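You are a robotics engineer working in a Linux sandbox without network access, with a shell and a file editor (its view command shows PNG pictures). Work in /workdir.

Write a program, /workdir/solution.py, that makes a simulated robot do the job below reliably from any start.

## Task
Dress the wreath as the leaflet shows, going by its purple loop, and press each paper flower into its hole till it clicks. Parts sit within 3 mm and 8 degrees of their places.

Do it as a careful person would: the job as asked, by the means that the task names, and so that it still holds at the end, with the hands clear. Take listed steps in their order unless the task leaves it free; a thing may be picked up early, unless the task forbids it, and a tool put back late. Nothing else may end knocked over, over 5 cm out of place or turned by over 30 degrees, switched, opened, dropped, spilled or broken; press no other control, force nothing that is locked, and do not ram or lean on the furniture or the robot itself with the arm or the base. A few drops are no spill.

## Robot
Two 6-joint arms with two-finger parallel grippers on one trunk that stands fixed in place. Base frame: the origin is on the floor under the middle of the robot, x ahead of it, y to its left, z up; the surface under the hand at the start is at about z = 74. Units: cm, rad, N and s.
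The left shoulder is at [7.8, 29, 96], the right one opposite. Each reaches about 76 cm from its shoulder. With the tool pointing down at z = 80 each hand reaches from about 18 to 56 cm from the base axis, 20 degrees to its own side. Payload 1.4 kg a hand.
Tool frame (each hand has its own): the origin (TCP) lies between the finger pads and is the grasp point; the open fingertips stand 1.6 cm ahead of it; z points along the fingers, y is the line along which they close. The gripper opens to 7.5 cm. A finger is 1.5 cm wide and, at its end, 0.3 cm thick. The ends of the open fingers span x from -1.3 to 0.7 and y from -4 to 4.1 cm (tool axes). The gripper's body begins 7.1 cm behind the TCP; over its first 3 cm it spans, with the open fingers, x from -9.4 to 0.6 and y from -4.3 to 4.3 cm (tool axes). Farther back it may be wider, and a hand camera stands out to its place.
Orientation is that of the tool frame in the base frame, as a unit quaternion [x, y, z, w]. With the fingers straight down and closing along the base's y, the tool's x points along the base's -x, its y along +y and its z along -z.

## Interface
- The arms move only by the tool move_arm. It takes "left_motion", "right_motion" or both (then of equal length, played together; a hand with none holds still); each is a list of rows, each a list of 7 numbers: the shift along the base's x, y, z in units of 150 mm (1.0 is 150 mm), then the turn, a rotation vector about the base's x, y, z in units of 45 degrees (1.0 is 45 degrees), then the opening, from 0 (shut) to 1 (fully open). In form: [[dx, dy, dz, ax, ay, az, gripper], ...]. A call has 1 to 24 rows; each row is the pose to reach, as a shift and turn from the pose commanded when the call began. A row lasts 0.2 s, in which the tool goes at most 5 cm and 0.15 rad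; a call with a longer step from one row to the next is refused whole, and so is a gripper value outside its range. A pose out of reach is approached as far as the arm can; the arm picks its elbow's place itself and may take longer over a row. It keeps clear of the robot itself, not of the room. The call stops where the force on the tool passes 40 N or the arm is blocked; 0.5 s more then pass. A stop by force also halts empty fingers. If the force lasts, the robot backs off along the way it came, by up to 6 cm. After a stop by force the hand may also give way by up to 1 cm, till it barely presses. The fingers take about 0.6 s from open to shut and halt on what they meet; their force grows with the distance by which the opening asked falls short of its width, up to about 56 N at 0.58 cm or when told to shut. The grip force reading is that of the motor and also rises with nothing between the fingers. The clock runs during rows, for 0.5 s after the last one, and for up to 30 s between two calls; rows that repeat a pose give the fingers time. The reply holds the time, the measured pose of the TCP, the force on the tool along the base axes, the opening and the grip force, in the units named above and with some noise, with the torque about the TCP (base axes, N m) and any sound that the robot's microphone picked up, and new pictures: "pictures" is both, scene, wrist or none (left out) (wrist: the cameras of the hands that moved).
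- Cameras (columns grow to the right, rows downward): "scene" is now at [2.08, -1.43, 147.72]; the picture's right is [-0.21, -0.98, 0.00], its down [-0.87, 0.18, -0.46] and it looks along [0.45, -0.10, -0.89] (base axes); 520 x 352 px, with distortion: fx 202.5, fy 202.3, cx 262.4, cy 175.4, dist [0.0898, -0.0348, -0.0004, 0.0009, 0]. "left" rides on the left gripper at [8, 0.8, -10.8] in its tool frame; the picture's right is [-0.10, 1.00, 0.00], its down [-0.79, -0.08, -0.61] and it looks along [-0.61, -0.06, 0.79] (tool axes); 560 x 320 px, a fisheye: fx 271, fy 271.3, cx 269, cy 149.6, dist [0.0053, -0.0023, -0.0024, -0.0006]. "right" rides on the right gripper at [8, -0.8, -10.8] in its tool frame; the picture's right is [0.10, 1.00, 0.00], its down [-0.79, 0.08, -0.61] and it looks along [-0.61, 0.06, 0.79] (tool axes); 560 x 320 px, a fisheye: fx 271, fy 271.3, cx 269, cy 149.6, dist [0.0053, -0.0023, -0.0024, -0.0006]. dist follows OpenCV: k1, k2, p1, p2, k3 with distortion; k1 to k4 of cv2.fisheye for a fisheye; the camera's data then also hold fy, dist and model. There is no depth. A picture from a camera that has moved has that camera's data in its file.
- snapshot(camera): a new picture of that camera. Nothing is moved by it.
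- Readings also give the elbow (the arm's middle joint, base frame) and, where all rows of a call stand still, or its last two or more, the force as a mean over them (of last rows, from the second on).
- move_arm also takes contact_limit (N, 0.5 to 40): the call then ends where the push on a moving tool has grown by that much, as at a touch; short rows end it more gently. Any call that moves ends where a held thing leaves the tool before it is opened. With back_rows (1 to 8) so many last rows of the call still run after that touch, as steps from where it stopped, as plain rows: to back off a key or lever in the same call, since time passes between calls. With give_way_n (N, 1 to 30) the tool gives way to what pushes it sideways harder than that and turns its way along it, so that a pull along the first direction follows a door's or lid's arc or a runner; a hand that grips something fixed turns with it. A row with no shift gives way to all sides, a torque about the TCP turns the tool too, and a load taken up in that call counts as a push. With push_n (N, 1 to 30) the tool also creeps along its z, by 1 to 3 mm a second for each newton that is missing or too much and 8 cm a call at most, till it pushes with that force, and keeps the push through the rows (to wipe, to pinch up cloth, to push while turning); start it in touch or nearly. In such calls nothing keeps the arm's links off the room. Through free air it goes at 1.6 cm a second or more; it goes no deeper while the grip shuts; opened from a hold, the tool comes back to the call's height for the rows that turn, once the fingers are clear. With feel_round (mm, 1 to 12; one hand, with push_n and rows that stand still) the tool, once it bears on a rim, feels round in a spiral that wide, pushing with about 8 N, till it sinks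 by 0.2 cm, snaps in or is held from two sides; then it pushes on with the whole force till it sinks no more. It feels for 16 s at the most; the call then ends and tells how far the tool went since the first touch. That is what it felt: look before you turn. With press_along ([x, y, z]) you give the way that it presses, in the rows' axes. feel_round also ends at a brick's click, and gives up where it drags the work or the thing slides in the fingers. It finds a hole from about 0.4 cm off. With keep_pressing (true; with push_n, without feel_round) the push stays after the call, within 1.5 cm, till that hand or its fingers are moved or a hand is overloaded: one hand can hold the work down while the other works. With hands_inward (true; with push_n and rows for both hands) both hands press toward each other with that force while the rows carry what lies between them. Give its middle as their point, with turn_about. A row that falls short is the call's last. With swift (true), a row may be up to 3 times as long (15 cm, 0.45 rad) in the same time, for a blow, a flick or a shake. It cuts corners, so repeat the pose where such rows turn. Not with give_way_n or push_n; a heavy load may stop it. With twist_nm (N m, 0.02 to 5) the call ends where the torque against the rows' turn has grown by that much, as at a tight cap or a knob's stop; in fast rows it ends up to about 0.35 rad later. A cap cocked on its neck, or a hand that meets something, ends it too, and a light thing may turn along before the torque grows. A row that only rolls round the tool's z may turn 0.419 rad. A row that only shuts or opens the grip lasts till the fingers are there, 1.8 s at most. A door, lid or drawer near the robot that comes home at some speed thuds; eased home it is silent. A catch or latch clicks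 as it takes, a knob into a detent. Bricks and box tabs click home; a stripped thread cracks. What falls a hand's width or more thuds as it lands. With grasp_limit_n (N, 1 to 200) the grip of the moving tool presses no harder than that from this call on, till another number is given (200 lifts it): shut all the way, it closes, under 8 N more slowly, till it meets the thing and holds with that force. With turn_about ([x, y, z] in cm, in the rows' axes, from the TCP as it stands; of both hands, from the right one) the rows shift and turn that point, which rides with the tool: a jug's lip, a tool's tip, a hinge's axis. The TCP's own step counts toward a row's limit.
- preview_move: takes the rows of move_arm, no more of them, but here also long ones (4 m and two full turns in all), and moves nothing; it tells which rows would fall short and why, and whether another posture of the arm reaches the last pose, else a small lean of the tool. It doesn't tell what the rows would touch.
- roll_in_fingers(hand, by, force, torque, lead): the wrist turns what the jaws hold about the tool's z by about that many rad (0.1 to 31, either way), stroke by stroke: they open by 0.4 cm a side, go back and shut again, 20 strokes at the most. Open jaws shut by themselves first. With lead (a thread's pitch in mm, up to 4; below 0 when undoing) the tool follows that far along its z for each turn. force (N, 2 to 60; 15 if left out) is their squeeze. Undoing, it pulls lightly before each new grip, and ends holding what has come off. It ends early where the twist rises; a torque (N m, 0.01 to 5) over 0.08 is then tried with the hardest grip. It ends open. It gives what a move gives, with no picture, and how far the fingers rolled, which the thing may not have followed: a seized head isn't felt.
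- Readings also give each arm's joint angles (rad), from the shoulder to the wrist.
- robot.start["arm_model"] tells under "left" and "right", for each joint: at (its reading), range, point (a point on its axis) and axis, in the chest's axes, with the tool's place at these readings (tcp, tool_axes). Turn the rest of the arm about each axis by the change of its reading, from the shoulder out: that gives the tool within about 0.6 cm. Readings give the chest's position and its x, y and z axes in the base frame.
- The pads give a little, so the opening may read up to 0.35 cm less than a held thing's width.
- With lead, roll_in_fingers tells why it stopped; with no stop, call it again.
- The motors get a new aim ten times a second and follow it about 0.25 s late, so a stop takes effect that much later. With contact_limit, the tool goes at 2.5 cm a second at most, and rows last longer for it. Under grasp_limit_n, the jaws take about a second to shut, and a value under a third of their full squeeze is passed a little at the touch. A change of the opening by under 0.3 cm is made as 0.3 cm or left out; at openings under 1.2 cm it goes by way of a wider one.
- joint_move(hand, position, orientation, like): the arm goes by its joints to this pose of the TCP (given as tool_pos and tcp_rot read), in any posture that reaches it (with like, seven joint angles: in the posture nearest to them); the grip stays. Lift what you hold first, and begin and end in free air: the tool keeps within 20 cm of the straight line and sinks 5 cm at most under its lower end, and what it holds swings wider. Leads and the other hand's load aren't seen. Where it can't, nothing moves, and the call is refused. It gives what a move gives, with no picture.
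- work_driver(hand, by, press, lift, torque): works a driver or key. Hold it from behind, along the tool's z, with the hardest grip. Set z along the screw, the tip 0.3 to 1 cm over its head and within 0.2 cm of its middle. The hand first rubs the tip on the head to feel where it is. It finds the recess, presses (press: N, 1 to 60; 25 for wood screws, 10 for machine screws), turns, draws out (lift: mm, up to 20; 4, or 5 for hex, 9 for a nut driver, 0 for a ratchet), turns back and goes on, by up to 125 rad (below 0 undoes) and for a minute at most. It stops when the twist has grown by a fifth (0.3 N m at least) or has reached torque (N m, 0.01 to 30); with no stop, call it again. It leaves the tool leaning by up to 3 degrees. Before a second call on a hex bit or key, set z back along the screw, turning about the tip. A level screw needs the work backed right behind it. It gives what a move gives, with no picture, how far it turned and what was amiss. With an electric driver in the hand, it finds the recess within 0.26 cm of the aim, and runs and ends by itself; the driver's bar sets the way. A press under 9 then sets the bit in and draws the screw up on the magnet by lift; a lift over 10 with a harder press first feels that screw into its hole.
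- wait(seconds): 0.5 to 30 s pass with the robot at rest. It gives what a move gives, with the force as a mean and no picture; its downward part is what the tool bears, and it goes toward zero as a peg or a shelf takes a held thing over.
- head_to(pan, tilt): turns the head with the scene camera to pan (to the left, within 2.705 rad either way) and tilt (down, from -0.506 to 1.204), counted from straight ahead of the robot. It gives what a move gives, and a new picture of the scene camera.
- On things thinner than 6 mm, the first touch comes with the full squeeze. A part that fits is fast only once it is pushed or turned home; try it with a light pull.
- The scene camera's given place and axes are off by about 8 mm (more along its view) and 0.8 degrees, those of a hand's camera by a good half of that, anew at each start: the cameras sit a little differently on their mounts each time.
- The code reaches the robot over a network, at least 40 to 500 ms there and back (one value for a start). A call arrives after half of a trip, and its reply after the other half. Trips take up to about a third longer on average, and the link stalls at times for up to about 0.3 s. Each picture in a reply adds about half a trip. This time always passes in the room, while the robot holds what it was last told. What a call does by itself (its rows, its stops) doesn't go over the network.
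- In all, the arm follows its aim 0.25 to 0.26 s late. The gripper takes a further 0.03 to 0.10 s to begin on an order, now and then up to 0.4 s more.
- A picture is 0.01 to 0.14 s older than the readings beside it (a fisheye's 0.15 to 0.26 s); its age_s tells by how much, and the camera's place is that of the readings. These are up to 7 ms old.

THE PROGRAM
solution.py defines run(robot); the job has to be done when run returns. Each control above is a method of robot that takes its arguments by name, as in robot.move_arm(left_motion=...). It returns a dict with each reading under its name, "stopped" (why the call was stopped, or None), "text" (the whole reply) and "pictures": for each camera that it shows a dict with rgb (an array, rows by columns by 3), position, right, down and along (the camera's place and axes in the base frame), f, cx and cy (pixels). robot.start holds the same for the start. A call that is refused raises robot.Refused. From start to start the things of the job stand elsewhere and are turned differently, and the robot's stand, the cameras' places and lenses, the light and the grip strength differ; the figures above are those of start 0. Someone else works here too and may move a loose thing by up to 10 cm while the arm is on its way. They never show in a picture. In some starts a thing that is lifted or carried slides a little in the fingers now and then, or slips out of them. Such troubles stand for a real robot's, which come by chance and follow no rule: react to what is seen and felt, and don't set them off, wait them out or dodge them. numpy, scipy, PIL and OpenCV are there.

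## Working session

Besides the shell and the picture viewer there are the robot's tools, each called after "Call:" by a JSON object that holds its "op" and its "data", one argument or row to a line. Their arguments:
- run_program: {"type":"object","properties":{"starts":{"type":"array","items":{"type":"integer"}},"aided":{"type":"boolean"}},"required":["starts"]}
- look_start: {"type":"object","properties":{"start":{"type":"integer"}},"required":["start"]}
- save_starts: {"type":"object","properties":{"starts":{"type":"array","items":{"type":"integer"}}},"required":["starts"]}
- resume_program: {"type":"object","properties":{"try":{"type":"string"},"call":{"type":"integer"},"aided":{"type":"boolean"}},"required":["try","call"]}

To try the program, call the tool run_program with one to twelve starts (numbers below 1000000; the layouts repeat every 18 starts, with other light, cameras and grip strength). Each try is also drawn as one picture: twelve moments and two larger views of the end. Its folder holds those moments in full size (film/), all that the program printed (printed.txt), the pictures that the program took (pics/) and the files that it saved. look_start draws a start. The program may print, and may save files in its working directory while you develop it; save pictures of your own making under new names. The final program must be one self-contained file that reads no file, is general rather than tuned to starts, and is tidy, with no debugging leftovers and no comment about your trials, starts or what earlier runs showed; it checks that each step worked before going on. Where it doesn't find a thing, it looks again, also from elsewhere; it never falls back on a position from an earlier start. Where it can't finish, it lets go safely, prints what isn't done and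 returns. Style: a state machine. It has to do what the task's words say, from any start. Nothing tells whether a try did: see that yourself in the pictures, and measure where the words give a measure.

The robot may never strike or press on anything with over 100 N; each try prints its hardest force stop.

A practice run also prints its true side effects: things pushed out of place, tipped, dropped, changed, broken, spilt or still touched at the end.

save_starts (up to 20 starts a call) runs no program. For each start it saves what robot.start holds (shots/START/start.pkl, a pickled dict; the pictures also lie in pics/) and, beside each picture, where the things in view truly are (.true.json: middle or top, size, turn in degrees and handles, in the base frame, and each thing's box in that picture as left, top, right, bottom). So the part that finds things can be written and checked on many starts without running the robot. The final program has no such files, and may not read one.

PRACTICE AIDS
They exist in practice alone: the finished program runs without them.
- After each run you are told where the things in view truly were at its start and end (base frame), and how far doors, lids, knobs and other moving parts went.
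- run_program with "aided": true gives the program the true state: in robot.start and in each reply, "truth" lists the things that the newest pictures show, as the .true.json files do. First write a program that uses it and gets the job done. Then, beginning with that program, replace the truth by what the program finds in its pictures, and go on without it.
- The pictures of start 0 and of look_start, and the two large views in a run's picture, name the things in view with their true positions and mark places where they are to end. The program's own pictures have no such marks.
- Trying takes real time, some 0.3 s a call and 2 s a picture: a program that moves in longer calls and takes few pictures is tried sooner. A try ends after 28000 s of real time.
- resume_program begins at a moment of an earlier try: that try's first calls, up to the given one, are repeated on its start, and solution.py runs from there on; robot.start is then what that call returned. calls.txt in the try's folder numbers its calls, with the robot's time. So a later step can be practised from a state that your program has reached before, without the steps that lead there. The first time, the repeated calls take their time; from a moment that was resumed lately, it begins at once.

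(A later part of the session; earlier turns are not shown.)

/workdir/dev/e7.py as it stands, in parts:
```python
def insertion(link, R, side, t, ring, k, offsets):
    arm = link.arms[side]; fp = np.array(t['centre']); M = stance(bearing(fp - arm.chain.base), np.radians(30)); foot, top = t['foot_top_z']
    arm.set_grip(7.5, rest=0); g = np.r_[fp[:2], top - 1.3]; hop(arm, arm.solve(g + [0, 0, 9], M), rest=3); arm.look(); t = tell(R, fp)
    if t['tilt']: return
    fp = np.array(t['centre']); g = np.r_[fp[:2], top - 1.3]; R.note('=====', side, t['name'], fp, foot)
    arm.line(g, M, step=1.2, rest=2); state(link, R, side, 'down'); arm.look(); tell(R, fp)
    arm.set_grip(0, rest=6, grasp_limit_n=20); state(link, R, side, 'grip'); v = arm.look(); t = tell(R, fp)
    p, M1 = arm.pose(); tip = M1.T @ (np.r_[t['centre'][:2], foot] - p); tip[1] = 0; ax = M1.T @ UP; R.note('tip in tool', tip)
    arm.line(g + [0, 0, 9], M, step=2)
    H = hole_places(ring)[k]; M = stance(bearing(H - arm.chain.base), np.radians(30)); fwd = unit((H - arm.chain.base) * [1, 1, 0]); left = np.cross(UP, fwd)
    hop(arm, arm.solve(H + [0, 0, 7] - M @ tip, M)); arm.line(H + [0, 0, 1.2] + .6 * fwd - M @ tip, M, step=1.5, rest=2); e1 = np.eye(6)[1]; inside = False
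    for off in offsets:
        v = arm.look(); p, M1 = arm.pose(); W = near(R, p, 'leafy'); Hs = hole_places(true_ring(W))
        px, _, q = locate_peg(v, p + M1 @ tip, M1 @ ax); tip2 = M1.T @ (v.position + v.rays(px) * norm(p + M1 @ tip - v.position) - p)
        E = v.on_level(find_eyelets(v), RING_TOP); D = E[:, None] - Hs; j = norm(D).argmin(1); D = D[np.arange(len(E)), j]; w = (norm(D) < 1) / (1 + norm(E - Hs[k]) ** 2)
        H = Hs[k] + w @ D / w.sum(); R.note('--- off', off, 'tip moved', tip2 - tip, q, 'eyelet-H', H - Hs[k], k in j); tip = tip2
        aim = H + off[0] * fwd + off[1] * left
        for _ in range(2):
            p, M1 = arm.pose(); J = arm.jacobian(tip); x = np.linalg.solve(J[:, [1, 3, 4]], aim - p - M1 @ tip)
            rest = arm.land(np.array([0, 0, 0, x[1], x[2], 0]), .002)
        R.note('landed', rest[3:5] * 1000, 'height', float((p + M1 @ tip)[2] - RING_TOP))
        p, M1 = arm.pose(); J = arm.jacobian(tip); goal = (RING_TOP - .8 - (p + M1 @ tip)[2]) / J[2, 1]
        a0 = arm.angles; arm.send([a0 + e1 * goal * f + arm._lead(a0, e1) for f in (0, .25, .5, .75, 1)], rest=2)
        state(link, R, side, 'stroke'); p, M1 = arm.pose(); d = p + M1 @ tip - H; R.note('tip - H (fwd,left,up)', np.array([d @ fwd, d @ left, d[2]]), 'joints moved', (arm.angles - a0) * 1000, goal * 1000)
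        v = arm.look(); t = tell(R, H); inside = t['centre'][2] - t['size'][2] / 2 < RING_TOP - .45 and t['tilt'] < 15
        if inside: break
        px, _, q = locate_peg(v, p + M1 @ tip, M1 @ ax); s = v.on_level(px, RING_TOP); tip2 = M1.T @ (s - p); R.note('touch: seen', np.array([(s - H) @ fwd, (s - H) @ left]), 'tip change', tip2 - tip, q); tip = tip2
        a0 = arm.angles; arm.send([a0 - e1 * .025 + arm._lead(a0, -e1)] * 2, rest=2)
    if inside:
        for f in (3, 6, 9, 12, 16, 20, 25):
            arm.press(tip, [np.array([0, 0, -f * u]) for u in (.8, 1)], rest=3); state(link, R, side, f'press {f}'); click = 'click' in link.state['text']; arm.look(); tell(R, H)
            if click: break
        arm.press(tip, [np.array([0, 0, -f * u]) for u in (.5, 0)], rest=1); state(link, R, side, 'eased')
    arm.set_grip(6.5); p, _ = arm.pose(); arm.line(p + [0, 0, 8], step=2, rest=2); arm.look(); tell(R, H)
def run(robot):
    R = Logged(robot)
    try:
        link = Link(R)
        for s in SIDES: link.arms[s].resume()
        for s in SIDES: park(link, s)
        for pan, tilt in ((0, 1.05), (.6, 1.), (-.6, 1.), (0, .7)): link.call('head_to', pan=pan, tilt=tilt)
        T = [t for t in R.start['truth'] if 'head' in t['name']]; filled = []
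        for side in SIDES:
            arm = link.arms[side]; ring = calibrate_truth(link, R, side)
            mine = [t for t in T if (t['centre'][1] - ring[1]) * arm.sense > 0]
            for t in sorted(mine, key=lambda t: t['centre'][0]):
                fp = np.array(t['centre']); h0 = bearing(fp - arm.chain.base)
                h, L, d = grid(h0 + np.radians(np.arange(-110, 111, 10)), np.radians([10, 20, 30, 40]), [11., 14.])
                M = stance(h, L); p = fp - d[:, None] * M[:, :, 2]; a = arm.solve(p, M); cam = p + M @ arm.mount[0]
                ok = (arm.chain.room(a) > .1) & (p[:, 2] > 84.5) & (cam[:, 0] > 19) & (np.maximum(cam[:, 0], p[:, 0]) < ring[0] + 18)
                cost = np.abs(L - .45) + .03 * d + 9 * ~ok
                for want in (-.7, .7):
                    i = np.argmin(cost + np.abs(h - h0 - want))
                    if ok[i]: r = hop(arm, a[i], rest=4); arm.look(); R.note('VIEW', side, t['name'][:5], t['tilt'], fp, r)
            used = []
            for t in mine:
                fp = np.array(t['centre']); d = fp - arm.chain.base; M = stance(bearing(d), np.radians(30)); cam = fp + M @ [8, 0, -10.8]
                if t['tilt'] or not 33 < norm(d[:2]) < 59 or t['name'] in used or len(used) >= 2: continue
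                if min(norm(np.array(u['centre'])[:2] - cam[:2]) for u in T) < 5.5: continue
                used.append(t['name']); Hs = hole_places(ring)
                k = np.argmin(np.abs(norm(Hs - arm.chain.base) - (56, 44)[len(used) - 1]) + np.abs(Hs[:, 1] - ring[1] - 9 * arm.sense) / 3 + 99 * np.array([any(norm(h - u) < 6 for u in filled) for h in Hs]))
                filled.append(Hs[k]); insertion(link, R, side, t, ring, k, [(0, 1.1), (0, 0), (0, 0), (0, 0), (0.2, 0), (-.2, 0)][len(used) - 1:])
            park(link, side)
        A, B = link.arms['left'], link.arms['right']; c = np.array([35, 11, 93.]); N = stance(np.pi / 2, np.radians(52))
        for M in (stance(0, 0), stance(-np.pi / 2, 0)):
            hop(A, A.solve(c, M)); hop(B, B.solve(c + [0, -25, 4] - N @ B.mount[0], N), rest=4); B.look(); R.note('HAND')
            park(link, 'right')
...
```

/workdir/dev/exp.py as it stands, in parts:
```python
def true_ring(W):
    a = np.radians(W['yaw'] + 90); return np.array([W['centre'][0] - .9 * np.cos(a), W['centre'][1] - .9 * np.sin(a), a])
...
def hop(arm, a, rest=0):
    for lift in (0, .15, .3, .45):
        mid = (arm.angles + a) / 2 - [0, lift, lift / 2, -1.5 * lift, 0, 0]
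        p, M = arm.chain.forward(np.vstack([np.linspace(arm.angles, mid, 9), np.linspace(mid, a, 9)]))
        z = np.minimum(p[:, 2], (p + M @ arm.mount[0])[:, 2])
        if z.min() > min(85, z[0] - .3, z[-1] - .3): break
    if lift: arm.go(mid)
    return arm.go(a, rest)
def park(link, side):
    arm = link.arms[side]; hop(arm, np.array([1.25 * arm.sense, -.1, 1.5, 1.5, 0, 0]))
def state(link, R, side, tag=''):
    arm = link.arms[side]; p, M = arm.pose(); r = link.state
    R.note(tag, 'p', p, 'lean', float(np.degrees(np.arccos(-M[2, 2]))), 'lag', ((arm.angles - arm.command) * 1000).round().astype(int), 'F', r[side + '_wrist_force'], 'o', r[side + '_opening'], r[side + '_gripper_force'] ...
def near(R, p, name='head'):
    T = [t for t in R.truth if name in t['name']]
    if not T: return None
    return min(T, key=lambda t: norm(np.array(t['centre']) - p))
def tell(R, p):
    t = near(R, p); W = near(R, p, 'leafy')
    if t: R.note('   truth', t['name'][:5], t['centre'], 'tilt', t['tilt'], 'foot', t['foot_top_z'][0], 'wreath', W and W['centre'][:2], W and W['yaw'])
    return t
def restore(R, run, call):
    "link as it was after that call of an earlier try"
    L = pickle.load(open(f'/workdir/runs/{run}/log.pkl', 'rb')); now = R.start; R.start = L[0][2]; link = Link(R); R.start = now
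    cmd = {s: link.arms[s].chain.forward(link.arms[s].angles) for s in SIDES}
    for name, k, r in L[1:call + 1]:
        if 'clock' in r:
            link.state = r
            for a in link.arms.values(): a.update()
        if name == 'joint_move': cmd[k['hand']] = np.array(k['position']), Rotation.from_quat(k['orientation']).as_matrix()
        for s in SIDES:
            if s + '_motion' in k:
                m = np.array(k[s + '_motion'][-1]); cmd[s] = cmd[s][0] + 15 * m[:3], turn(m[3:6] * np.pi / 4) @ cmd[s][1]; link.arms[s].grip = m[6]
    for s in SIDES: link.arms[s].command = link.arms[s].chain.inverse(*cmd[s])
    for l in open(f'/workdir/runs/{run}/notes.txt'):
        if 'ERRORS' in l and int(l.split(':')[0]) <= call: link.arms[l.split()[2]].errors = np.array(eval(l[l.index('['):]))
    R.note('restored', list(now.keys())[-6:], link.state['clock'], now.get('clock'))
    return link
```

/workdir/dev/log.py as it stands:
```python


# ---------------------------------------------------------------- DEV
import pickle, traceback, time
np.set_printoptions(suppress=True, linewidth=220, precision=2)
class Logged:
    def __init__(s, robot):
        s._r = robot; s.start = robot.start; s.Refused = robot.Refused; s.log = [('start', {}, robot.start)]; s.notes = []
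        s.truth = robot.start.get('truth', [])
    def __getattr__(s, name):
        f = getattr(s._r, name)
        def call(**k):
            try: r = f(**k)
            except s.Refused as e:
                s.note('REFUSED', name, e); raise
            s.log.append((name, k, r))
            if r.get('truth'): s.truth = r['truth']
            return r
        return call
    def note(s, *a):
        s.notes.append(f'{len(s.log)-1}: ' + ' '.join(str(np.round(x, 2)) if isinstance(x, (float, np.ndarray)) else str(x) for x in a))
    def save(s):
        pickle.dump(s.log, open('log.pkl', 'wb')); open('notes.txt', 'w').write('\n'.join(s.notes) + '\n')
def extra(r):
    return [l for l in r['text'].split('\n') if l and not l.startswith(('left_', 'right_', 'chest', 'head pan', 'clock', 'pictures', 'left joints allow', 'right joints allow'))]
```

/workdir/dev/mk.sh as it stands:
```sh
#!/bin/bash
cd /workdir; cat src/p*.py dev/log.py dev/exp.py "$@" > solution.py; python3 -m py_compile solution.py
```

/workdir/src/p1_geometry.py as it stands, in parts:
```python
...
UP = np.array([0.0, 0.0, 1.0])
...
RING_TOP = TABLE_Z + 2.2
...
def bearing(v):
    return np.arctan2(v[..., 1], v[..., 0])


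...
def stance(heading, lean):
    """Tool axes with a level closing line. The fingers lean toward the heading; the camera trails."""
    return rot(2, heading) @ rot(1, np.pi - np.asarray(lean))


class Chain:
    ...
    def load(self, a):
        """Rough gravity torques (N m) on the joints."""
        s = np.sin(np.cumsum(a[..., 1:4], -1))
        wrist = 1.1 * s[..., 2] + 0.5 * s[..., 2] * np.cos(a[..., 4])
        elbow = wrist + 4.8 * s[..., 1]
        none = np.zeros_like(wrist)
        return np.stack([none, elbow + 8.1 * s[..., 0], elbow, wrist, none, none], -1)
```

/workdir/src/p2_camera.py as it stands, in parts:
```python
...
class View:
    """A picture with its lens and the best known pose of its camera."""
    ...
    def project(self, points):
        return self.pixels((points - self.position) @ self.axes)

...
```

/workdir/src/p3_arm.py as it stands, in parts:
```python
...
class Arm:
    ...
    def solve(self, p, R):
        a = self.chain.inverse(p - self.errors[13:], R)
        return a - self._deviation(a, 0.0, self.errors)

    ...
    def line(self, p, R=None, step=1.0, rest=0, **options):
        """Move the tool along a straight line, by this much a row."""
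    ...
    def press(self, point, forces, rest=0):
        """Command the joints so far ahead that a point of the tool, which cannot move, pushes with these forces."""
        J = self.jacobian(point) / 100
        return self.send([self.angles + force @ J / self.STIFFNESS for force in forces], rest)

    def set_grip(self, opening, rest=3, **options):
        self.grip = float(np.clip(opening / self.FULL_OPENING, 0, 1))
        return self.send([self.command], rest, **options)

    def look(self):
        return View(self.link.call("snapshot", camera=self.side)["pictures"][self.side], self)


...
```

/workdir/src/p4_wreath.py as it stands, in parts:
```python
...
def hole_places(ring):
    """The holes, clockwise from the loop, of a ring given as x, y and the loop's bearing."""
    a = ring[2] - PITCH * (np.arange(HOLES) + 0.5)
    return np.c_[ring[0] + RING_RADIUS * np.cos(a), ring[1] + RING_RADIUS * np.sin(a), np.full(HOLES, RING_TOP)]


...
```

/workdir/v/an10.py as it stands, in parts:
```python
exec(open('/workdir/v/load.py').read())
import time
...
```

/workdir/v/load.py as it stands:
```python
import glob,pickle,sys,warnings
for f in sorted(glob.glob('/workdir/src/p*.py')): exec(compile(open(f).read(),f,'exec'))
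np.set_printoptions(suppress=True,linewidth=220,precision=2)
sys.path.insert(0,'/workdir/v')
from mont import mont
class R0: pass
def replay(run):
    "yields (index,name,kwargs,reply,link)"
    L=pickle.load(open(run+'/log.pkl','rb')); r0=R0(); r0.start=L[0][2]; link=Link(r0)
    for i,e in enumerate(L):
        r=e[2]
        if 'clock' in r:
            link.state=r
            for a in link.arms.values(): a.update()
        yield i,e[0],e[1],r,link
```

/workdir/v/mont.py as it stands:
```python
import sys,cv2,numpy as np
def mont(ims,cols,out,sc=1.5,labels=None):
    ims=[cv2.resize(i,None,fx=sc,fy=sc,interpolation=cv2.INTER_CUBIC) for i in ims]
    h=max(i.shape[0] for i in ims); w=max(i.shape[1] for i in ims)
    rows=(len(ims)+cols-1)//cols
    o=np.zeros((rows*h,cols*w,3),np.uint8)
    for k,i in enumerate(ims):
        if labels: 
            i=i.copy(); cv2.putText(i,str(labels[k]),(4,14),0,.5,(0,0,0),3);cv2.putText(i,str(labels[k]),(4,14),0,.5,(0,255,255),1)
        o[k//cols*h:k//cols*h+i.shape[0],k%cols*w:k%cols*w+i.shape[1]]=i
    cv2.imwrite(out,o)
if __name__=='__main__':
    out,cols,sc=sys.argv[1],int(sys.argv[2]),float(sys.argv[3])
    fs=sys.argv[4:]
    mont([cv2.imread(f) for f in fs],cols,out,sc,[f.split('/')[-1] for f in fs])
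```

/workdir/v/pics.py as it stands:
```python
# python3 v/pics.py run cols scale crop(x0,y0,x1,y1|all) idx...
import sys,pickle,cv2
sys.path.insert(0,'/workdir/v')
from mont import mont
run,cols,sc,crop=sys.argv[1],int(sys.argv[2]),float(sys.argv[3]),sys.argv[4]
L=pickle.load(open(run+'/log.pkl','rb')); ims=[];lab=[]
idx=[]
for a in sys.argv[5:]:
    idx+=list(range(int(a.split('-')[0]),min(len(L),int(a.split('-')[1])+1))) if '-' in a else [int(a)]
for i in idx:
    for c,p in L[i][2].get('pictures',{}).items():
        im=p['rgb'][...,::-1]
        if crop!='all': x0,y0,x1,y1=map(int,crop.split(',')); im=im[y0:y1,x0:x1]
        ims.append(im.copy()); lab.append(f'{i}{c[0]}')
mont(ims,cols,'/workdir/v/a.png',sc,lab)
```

View /workdir/v/a.png

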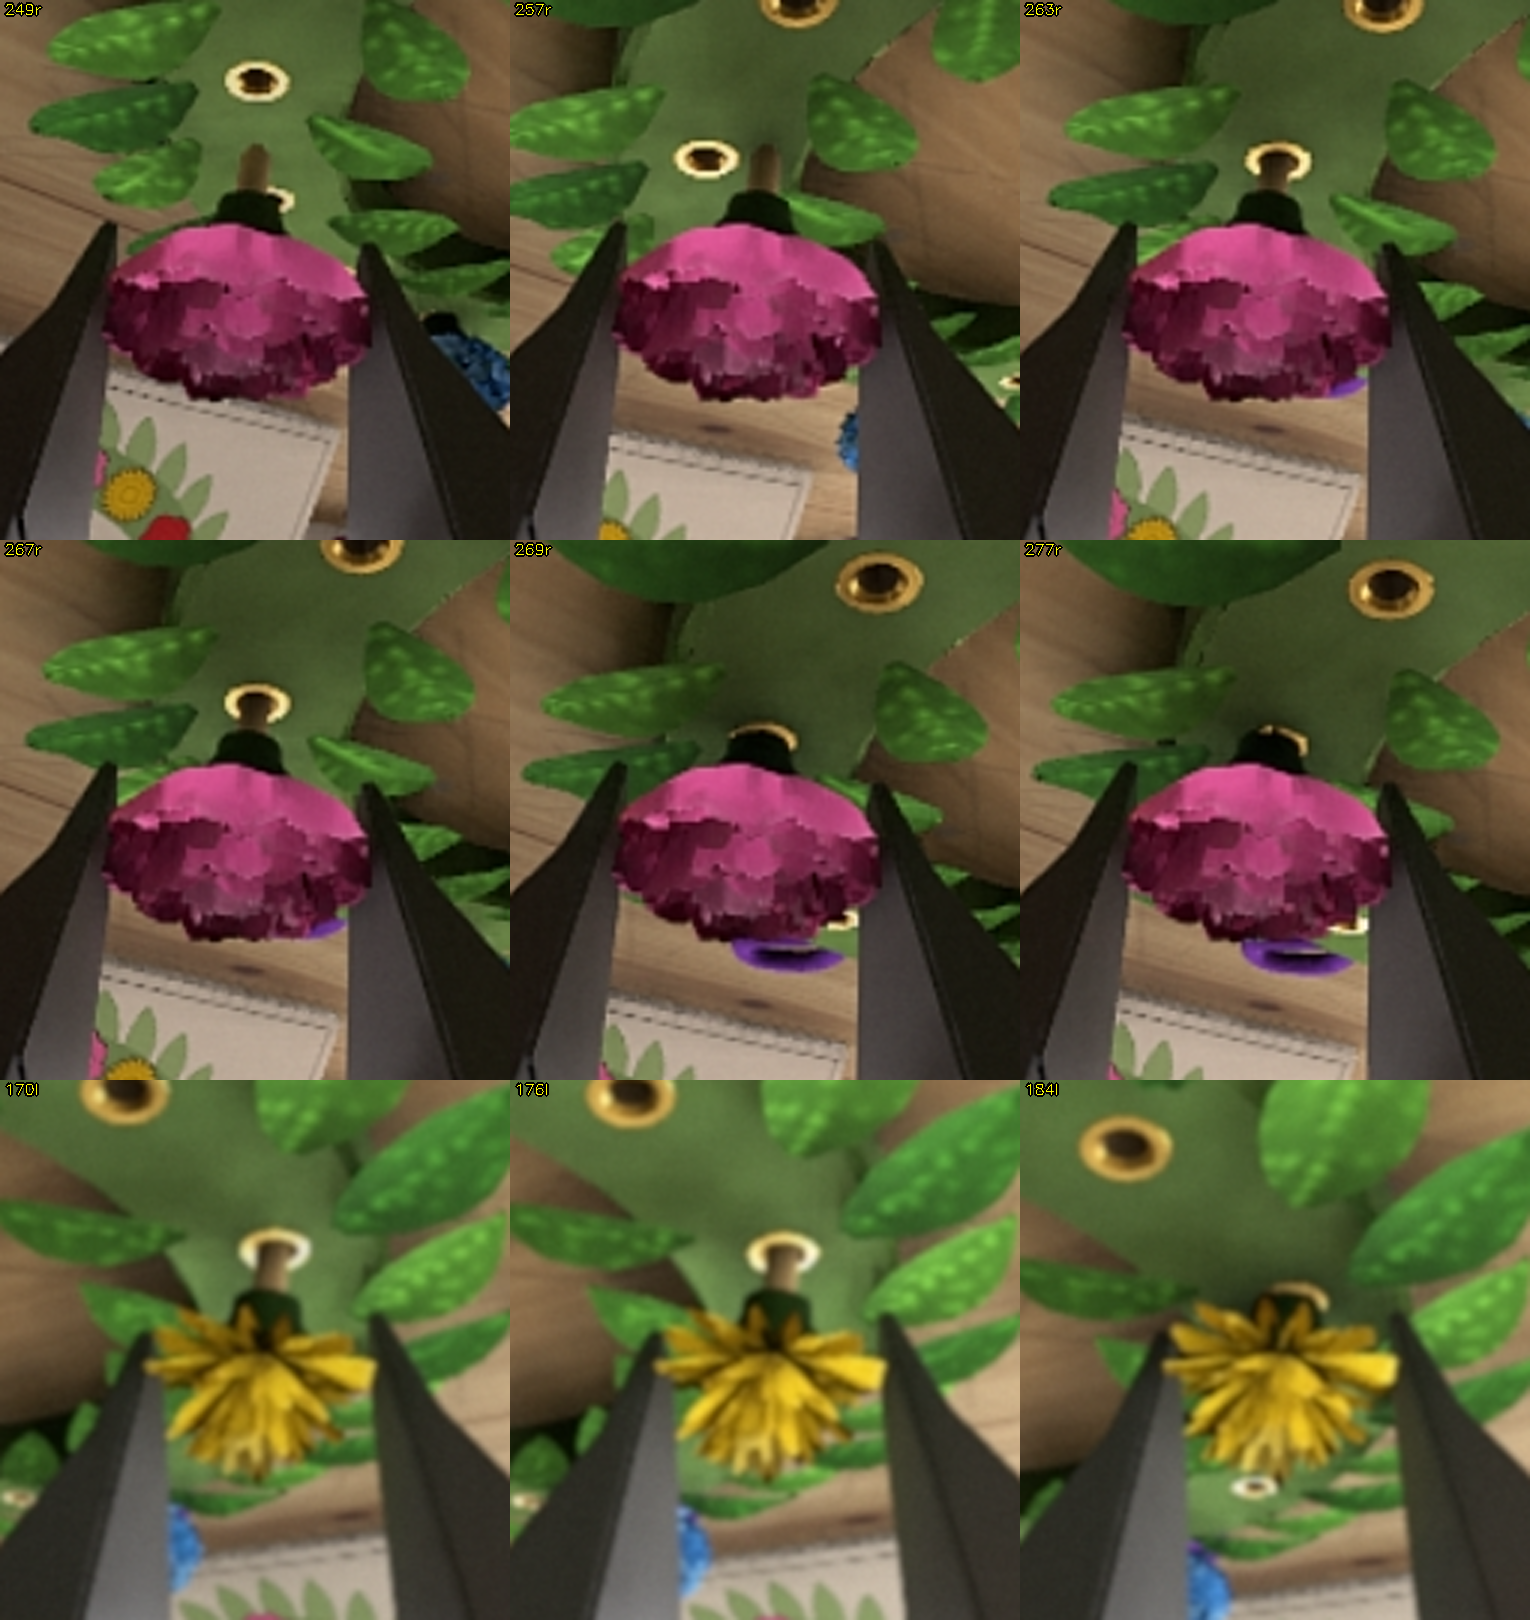

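```bash
cd /workdir; sed -i "s/if 'ERRORS' in l and int(l.split(':')\[0\]) <= call:/if 'ERRORS' in l:/" dev/exp.py; python3 - <<'E'
s=open('/workdir/dev/e7.py').read()
ins=s[:s.index('def run(')].replace("tip[1] = 0; ax","tip[1] = 0; tip -= M1.T @ UP * -.3; ax").replace("inside = t['centre'][2] - t['size'][2] / 2 < RING_TOP - .45","inside = t['centre'][2] - t['size'][2] / 2 < RING_TOP - .35").replace("; tip = tip2\n        a0","\n        a0")
open('/workdir/dev/e9.py','w').write(ins+'''
def run(robot):
    R = Logged(robot)
    try:
        link = restore(R, '010_start3', 281); park(link, 'right'); side = 'left'; arm = link.arms[side]; H = np.array([42.2, 17.8, 76.8])
        def st(tag): state(link, R, side, tag); arm.look(); t = tell(R, H); W = near(R, H, 'leafy'); R.note('   wreath', W['centre'], W['tilt']); return t
        arm.set_grip(0); M = stance(bearing(H - arm.chain.base), np.radians(10)); tip = np.array([0, 0, 1.6]); g = H + [0, 0, 2.4] - M @ tip
        hop(arm, arm.solve(g + [0, 0, 5], M), rest=2); H = np.array(st('over')['centre']); g = H + [0, 0, 2.4] - M @ tip; arm.line(g, M, step=.6, rest=2); st('on top')
        for f in (6, 10, 15, 20, 25, 31):
            arm.press(tip, [np.array([0, 0, -f * u]) for u in (.8, 1)], rest=4); c = 'heard' in link.state['text']; st(f'top {f}')
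            if c: break
        arm.line(g + [0, 0, 6], M, step=2, rest=2); H = np.array(st('up')['centre']); arm.set_grip(7.5)
        M = stance(bearing(H - arm.chain.base), np.radians(30)); g = H + [0, 0, .9]; arm.line(g + [0, 0, 5], M); arm.line(g, M, rest=2); arm.set_grip(0, rest=6, grasp_limit_n=20); st('gripped')
        for dz in (.6, 1.2, 0):
            arm.line(g + [0, 0, dz], M, step=.3, rest=3); st(f'pull {dz}')
        arm.set_grip(6.5); arm.line(g + [0, 0, 8], step=2, rest=2); st('released'); park(link, side)
        side = 'right'; arm = link.arms[side]; H = np.array([46.9, -2.3, 77]); t = near(R, H); ring = true_ring(near(R, H, 'leafy'))
        insertion(link, R, side, t, ring, 1, [(0, 0), (-.2, 0), (.2, 0), (0, .2), (0, -.2)])
        H = np.array(near(R, hole_places(ring)[1])['centre']); M = stance(bearing(H - arm.chain.base), np.radians(30)); g = H + [0, 0, 1.2]; arm.set_grip(7.5); arm.line(g, M, rest=2); arm.set_grip(0, rest=6, grasp_limit_n=20); st('gripped')
        for dz in (.6, 1.2, 0):
            arm.line(g + [0, 0, dz], M, step=.3, rest=3); st(f'pull {dz}')
        arm.set_grip(6.5); arm.line(g + [0, 0, 8], step=2, rest=2); st('released')
    except Exception: R.note(traceback.format_exc())
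    finally: R.save()
''')
E
dev/mk.sh dev/e9.py
```

```text
(no output)
```

Call:
{"op": "resume_program", "data": {
  "try": "010_start3",
  "call": 281,
  "aided": true
}}

```text
start 3: the program ran to its end; ended at 627 s after 87 calls; force stops 0; side effects: none; picture: runs/012_start3/film.png
truly, at the start (base frame, cm): leafy wreath ring middle [43.5, 7.1, 75.2], turned -90.0 degrees; peony head middle [25.5, 29.3, 76.5], turned 165.0 degrees; rose head middle [27.4, -33.5, 75.2], turned 96.0 degrees; chrysanthemum head middle [51.0, -32.5, 76.2], turned -128.0 degrees; hydrangea head middle [40.2, 52.8, 76.6], turned -50.0 degrees; rose head middle [24.0, -20.7, 76.3], turned -177.0 degrees; rose head middle [34.1, 26.1, 75.2], turned -78.0 degrees; peony head middle [37.6, -12.2, 75.5], turned -60.0 degrees; chrysanthemum head middle [61.1, 28.1, 76.2], turned 28.0 degrees; rose head middle [38.0, 45.3, 75.2], turned 9.0 degrees; hydrangea head middle [40.1, -28.5, 75.6], turned 180.0 degrees; rose head middle [36.6, -38.4, 75.2], turned 99.0 degrees; chrysanthemum head middle [45.1, 48.6, 76.2], turned 116.0 degrees; peony head middle [61.6, -18.0, 76.5], turned 68.0 degrees; rose head middle [25.6, 40.1, 75.2], turned -119.0 degrees; chrysanthemum head middle [51.7, 23.6, 76.2], turned -29.0 degrees
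truly, at the end (base frame, cm): leafy wreath ring middle [41.9, 6.8, 75.2], turned -91.0 degrees; peony head middle [25.5, 29.3, 76.5], turned 165.0 degrees; rose head middle [27.4, -33.5, 75.2], turned 96.0 degrees; chrysanthemum head middle [51.0, -32.5, 76.2], turned -128.0 degrees; hydrangea head middle [51.4, 8.8, 77.1], turned -105.0 degrees; rose head middle [24.0, -20.7, 76.3], turned -177.0 degrees; rose head middle [34.1, 26.1, 75.2], turned -78.0 degrees; peony head middle [37.6, -12.2, 75.5], turned -60.0 degrees; chrysanthemum head middle [42.2, 17.4, 76.8], turned 7.0 degrees; rose head middle [38.0, 45.3, 75.2], turned 9.0 degrees; hydrangea head middle [40.1, -28.5, 75.6], turned 180.0 degrees; rose head middle [36.6, -38.4, 75.2], turned 99.0 degrees; chrysanthemum head middle [45.1, 48.6, 76.2], turned 116.0 degrees; peony head middle [49.5, 0.2, 77.0], turned 88.0 degrees; rose head middle [25.6, 40.1, 75.2], turned -119.0 degrees; chrysanthemum head middle [51.7, 23.6, 76.2], turned -29.0 degrees
```

```bash
cd /workdir; cut -c1-190 runs/012_start3/notes.txt | sed 's/ lag \[[^]]*\]//'
```

```text
0: restored ['chest axes', 'head pan, tilt', 'taken', 'truth', 'pictures', 'arm_model'] 483.9 484.1
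3: over p [42.03 17.57 85.89] lean 10.58 F [-4.6, 2.5, 0.6] o 0.0 17.1  
4:    truth chrys [42.4, 17.7, 76.8] tilt 0 foot 74.6 wreath [42.4, 7.1] -90.0
4:    wreath [42.4, 7.1, 75.2] 0
5: on top p [42.07 17.69 80.89] lean 10.32 F [0.9, -1.3, 4.2] o 0.0 16.5  
6:    truth chrys [42.4, 17.7, 76.8] tilt 0 foot 74.6 wreath [42.4, 7.1] -90.0
6:    wreath [42.4, 7.1, 75.2] 0
7: top 6 p [41.92 17.7  80.77] lean 10.16 F [2.0, -1.2, 4.1] o 0.0 17.1  
8:    truth chrys [42.4, 17.7, 76.8] tilt 1 foot 74.6 wreath [42.4, 7.1] -90.0
8:    wreath [42.4, 7.1, 75.2] 0
9: top 10 p [41.81 17.66 80.63] lean 9.99 F [2.0, -1.5, 8.8] o 0.0 17.3  
10:    truth chrys [42.4, 17.7, 76.8] tilt 3 foot 74.5 wreath [42.4, 7.1] -90.0
10:    wreath [42.4, 7.1, 75.2] 0
11: top 15 p [41.69 17.71 80.48] lean 9.77 F [2.7, -0.9, 11.8] o 0.0 17.4  
12:    truth chrys [42.3, 17.7, 76.8] tilt 5 foot 74.4 wreath [42.4, 7.1] -90.0
12:    wreath [42.4, 7.1, 75.2] 0
13: top 20 p [41.43 17.75 80.31] lean 9.28 F [-1.8, -0.5, 18.5] o 0.0 17.2  
14:    truth chrys [42.2, 17.7, 76.7] tilt 9 foot 74.2 wreath [42.4, 7.1] -90.0
14:    wreath [42.4, 7.1, 75.2] 0
15: top 25 p [41.41 17.77 80.23] lean 9.29 F [-0.2, -0.3, 22.6] o 0.0 17.3  
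16:    truth chrys [42.2, 17.7, 76.7] tilt 9 foot 74.2 wreath [42.4, 7.1] -90.0
16:    wreath [42.4, 7.1, 75.2] 0
17: top 31 p [41.11 17.83 79.89] lean 8.69 F [-0.5, -0.7, 28.9] o 0.0 17.1  
18:    truth chrys [42.2, 17.7, 76.7] tilt 9 foot 74.2 wreath [42.4, 7.1] -90.0
18:    wreath [42.4, 7.1, 75.2] 0
19: up p [42.36 17.66 86.88] lean 10.15 F [1.6, -1.4, -3.1] o 0.0 17.4  
20:    truth chrys [42.4, 17.7, 76.8] tilt 0 foot 74.6 wreath [42.4, 7.1] -90.0
20:    wreath [42.4, 7.1, 75.2] 0
24: gripped p [42.63 17.8  77.94] lean 30.51 F [-0.4, 0.1, 4.0] o 3.77 17.5  
25:    truth chrys [42.5, 17.7, 76.8] tilt 1 foot 74.6 wreath [42.4, 7.1] -90.0
25:    wreath [42.4, 7.1, 75.2] 0
26: pull 0.6 p [42.57 17.75 78.35] lean 30.03 F [0.4, 0.8, -6.7] o 3.77 17.2  
27:    truth chrys [42.4, 17.7, 77.1] tilt 1 foot 74.9 wreath [42.4, 7.1] -90.0
27:    wreath [42.4, 7.1, 75.2] 0
28: pull 1.2 p [42.48 17.85 78.73] lean 30.13 F [4.5, -2.5, -4.7] o 3.77 16.7  
29:    truth chrys [42.3, 17.7, 77.5] tilt 1 foot 75.3 wreath [42.3, 7.0] -89.0
29:    wreath [42.3, 7.0, 75.2] 0
30: pull 0 p [42.46 17.79 77.92] lean 30.22 F [-0.8, -0.1, 5.1] o 3.77 17.3  
31:    truth chrys [42.4, 17.7, 76.8] tilt 1 foot 74.6 wreath [42.3, 7.0] -89.0
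31:    wreath [42.3, 7.0, 75.2] 0
33: released p [42.42 17.6  86.01] lean 30.74 F [-2.0, -1.7, -4.7] o 6.47 0.0  
34:    truth chrys [42.5, 17.8, 76.8] tilt 0 foot 74.6 wreath [42.4, 7.2] -90.0
34:    wreath [42.4, 7.2, 75.2] 0
39:    truth peony [46.7, -2.3, 77.0] tilt 0 foot 74.5 wreath [42.4, 7.2] -90.0
39: ===== right peony head [46.7 -2.3 77. ] 74.5
40: down p [46.6  -2.39 78.17] lean 29.98 F [0.3, 0.5, 3.4] o 7.44 0.0  
41:    truth peony [46.7, -2.3, 77.0] tilt 0 foot 74.5 wreath [42.4, 7.2] -90.0
42: grip p [46.62 -2.49 78.08] lean 29.86 F [-2.8, -1.3, 3.3] o 4.59 16.3  
43:    truth peony [46.7, -2.3, 77.0] tilt 0 foot 74.5 wreath [42.4, 7.2] -90.0
43: tip in tool [ 1.49 -0.    2.93]
47: --- off (0, 0) tip moved [ 0.03 -0.09  0.02] 0.8242148 eyelet-H [-0.29 -0.41  0.  ] True
54: landed [0.13 1.19] height 0.84
55: stroke p [49.85  0.48 79.27] lean 26.92 F [-5.6, -3.2, 2.7] o 4.59 16.0  
55: tip - H (fwd,left,up) [-0.07 -0.   -0.24] joints moved [ 0. 21.  1. -2. -2.  0.] 31.8
56:    truth peony [50.0, 0.6, 78.3] tilt 3 foot 75.6 wreath [42.4, 7.2] -90.0
57: press 3 p [49.85  0.48 79.27] lean 26.92 F [-0.8, -0.5, 1.5] o 4.59 16.6  
58:    truth peony [50.0, 0.6, 78.3] tilt 3 foot 75.6 wreath [42.4, 7.2] -90.0
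59: press 6 p [49.89  0.51 79.25] lean 27.09 F [2.1, 1.5, 4.3] o 4.59 16.4  
60:    truth peony [50.1, 0.7, 78.2] tilt 3 foot 75.6 wreath [42.4, 7.2] -90.0
61: press 9 p [49.45  0.23 78.09] lean 25.75 F [-0.1, 2.3, 5.7] o 4.62 17.6  
62:    truth peony [49.7, 0.5, 77.1] tilt 2 foot 74.5 wreath [42.2, 7.1] -91.0
63: press 12 p [49.42  0.23 77.91] lean 25.69 F [-2.4, -1.8, 10.4] o 4.66 20.8  
64:    truth peony [49.8, 0.5, 77.1] tilt 1 foot 74.6 wreath [42.2, 7.1] -91.0
65: press 16 p [49.35  0.18 77.8 ] lean 25.47 F [-0.6, -0.7, 15.2] o 4.66 20.3  
66:    truth peony [49.8, 0.5, 77.1] tilt 0 foot 74.6 wreath [42.2, 7.1] -91.0
67: press 20 p [49.27  0.13 77.63] lean 25.19 F [-1.5, -0.6, 18.1] o 4.66 20.7  ['heard: snap']
68:    truth peony [49.8, 0.5, 77.0] tilt 0 foot 74.5 wreath [42.2, 7.1] -91.0
69: press 25 p [49.06  0.03 77.21] lean 24.74 F [-1.1, -0.1, 23.2] o 4.62 19.4  
70:    truth peony [49.8, 0.5, 77.0] tilt 0 foot 74.5 wreath [42.2, 7.1] -91.0
71: eased p [49.56  0.38 77.86] lean 26.08 F [4.5, 2.5, 3.3] o 4.62 18.9  
74:    truth peony [49.8, 0.5, 77.0] tilt 0 foot 74.5 wreath [42.2, 7.1] -91.0
77: gripped p [49.6  0.5 78.1] lean 29.73 F [-2.3, -1.6, 3.7] o 4.66 16.5  
78:    truth peony [49.8, 0.5, 77.0] tilt 0 foot 74.5 wreath [42.1, 7.1] -91.0
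78:    wreath [42.1, 7.1, 75.2] 0
79: pull 0.6 p [49.53  0.31 78.39] lean 29.07 F [-1.8, -0.4, -5.7] o 4.66 17.1  
80:    truth peony [49.6, 0.4, 77.1] tilt 0 foot 74.6 wreath [42.0, 6.9] -91.0
80:    wreath [42.0, 6.9, 75.3] 0
81: pull 1.2 p [49.33  0.2  78.54] lean 28.31 F [-1.4, -1.1, -6.4] o 4.66 16.6  
82:    truth peony [49.5, 0.2, 77.2] tilt 1 foot 74.7 wreath [41.9, 6.8] -91.0
82:    wreath [41.9, 6.8, 75.3] 1
83: pull 0 p [49.34  0.1  78.11] lean 28.32 F [-0.8, -0.3, 4.7] o 4.66 16.6  
84:    truth peony [49.5, 0.2, 77.0] tilt 0 foot 74.5 wreath [41.9, 6.8] -91.0
84:    wreath [41.9, 6.8, 75.2] 0
86: released p [50.01  0.62 86.54] lean 30.64 F [3.4, 2.4, -2.9] o 6.47 0.1  
87:    truth peony [49.5, 0.2, 77.0] tilt 0 foot 74.5 wreath [41.9, 6.8] -91.0
87:    wreath [41.9, 6.8, 75.2] 0
```

```bash
cd /workdir; python3 v/pics.py runs/010_start3 2 2.6 130,0,430,320 286 291; cp v/a.png v/b.png; python3 - <<'E'
exec(open('/workdir/v/load.py').read())
import re
for run in ('010_start3',):
    N=open(f'/workdir/runs/{run}/notes.txt').read().split('\n')
    E={l.split()[2]:np.array(eval(l[l.index('['):])) for l in N if 'ERRORS' in l}
    V={int(l.split(':')[0]):l for l in N if 'VIEW' in l}
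    ims=[];lab=[]
    for i,name,k,r,link in replay('/workdir/runs/'+run):
        if i in V:
            s=V[i].split()[2]; link.arms[s].errors=E[s]; v=View(r['pictures'][s],link.arms[s])
            fp=np.array(re.search(r'\[(.*)\]',V[i]).group(1).split(),float); c=v.project(fp)
            ims.append(cv2.getRectSubPix(np.clip(v.rgb,0,255).astype(np.uint8)[...,::-1].copy(),(80,80),tuple(map(float,c)))); lab.append(f'{i} '+' '.join(V[i].split()[3:5]))
    mont(ims,6,'/workdir/v/a.png',3.2,lab)
E
```

```text
(no output)
```

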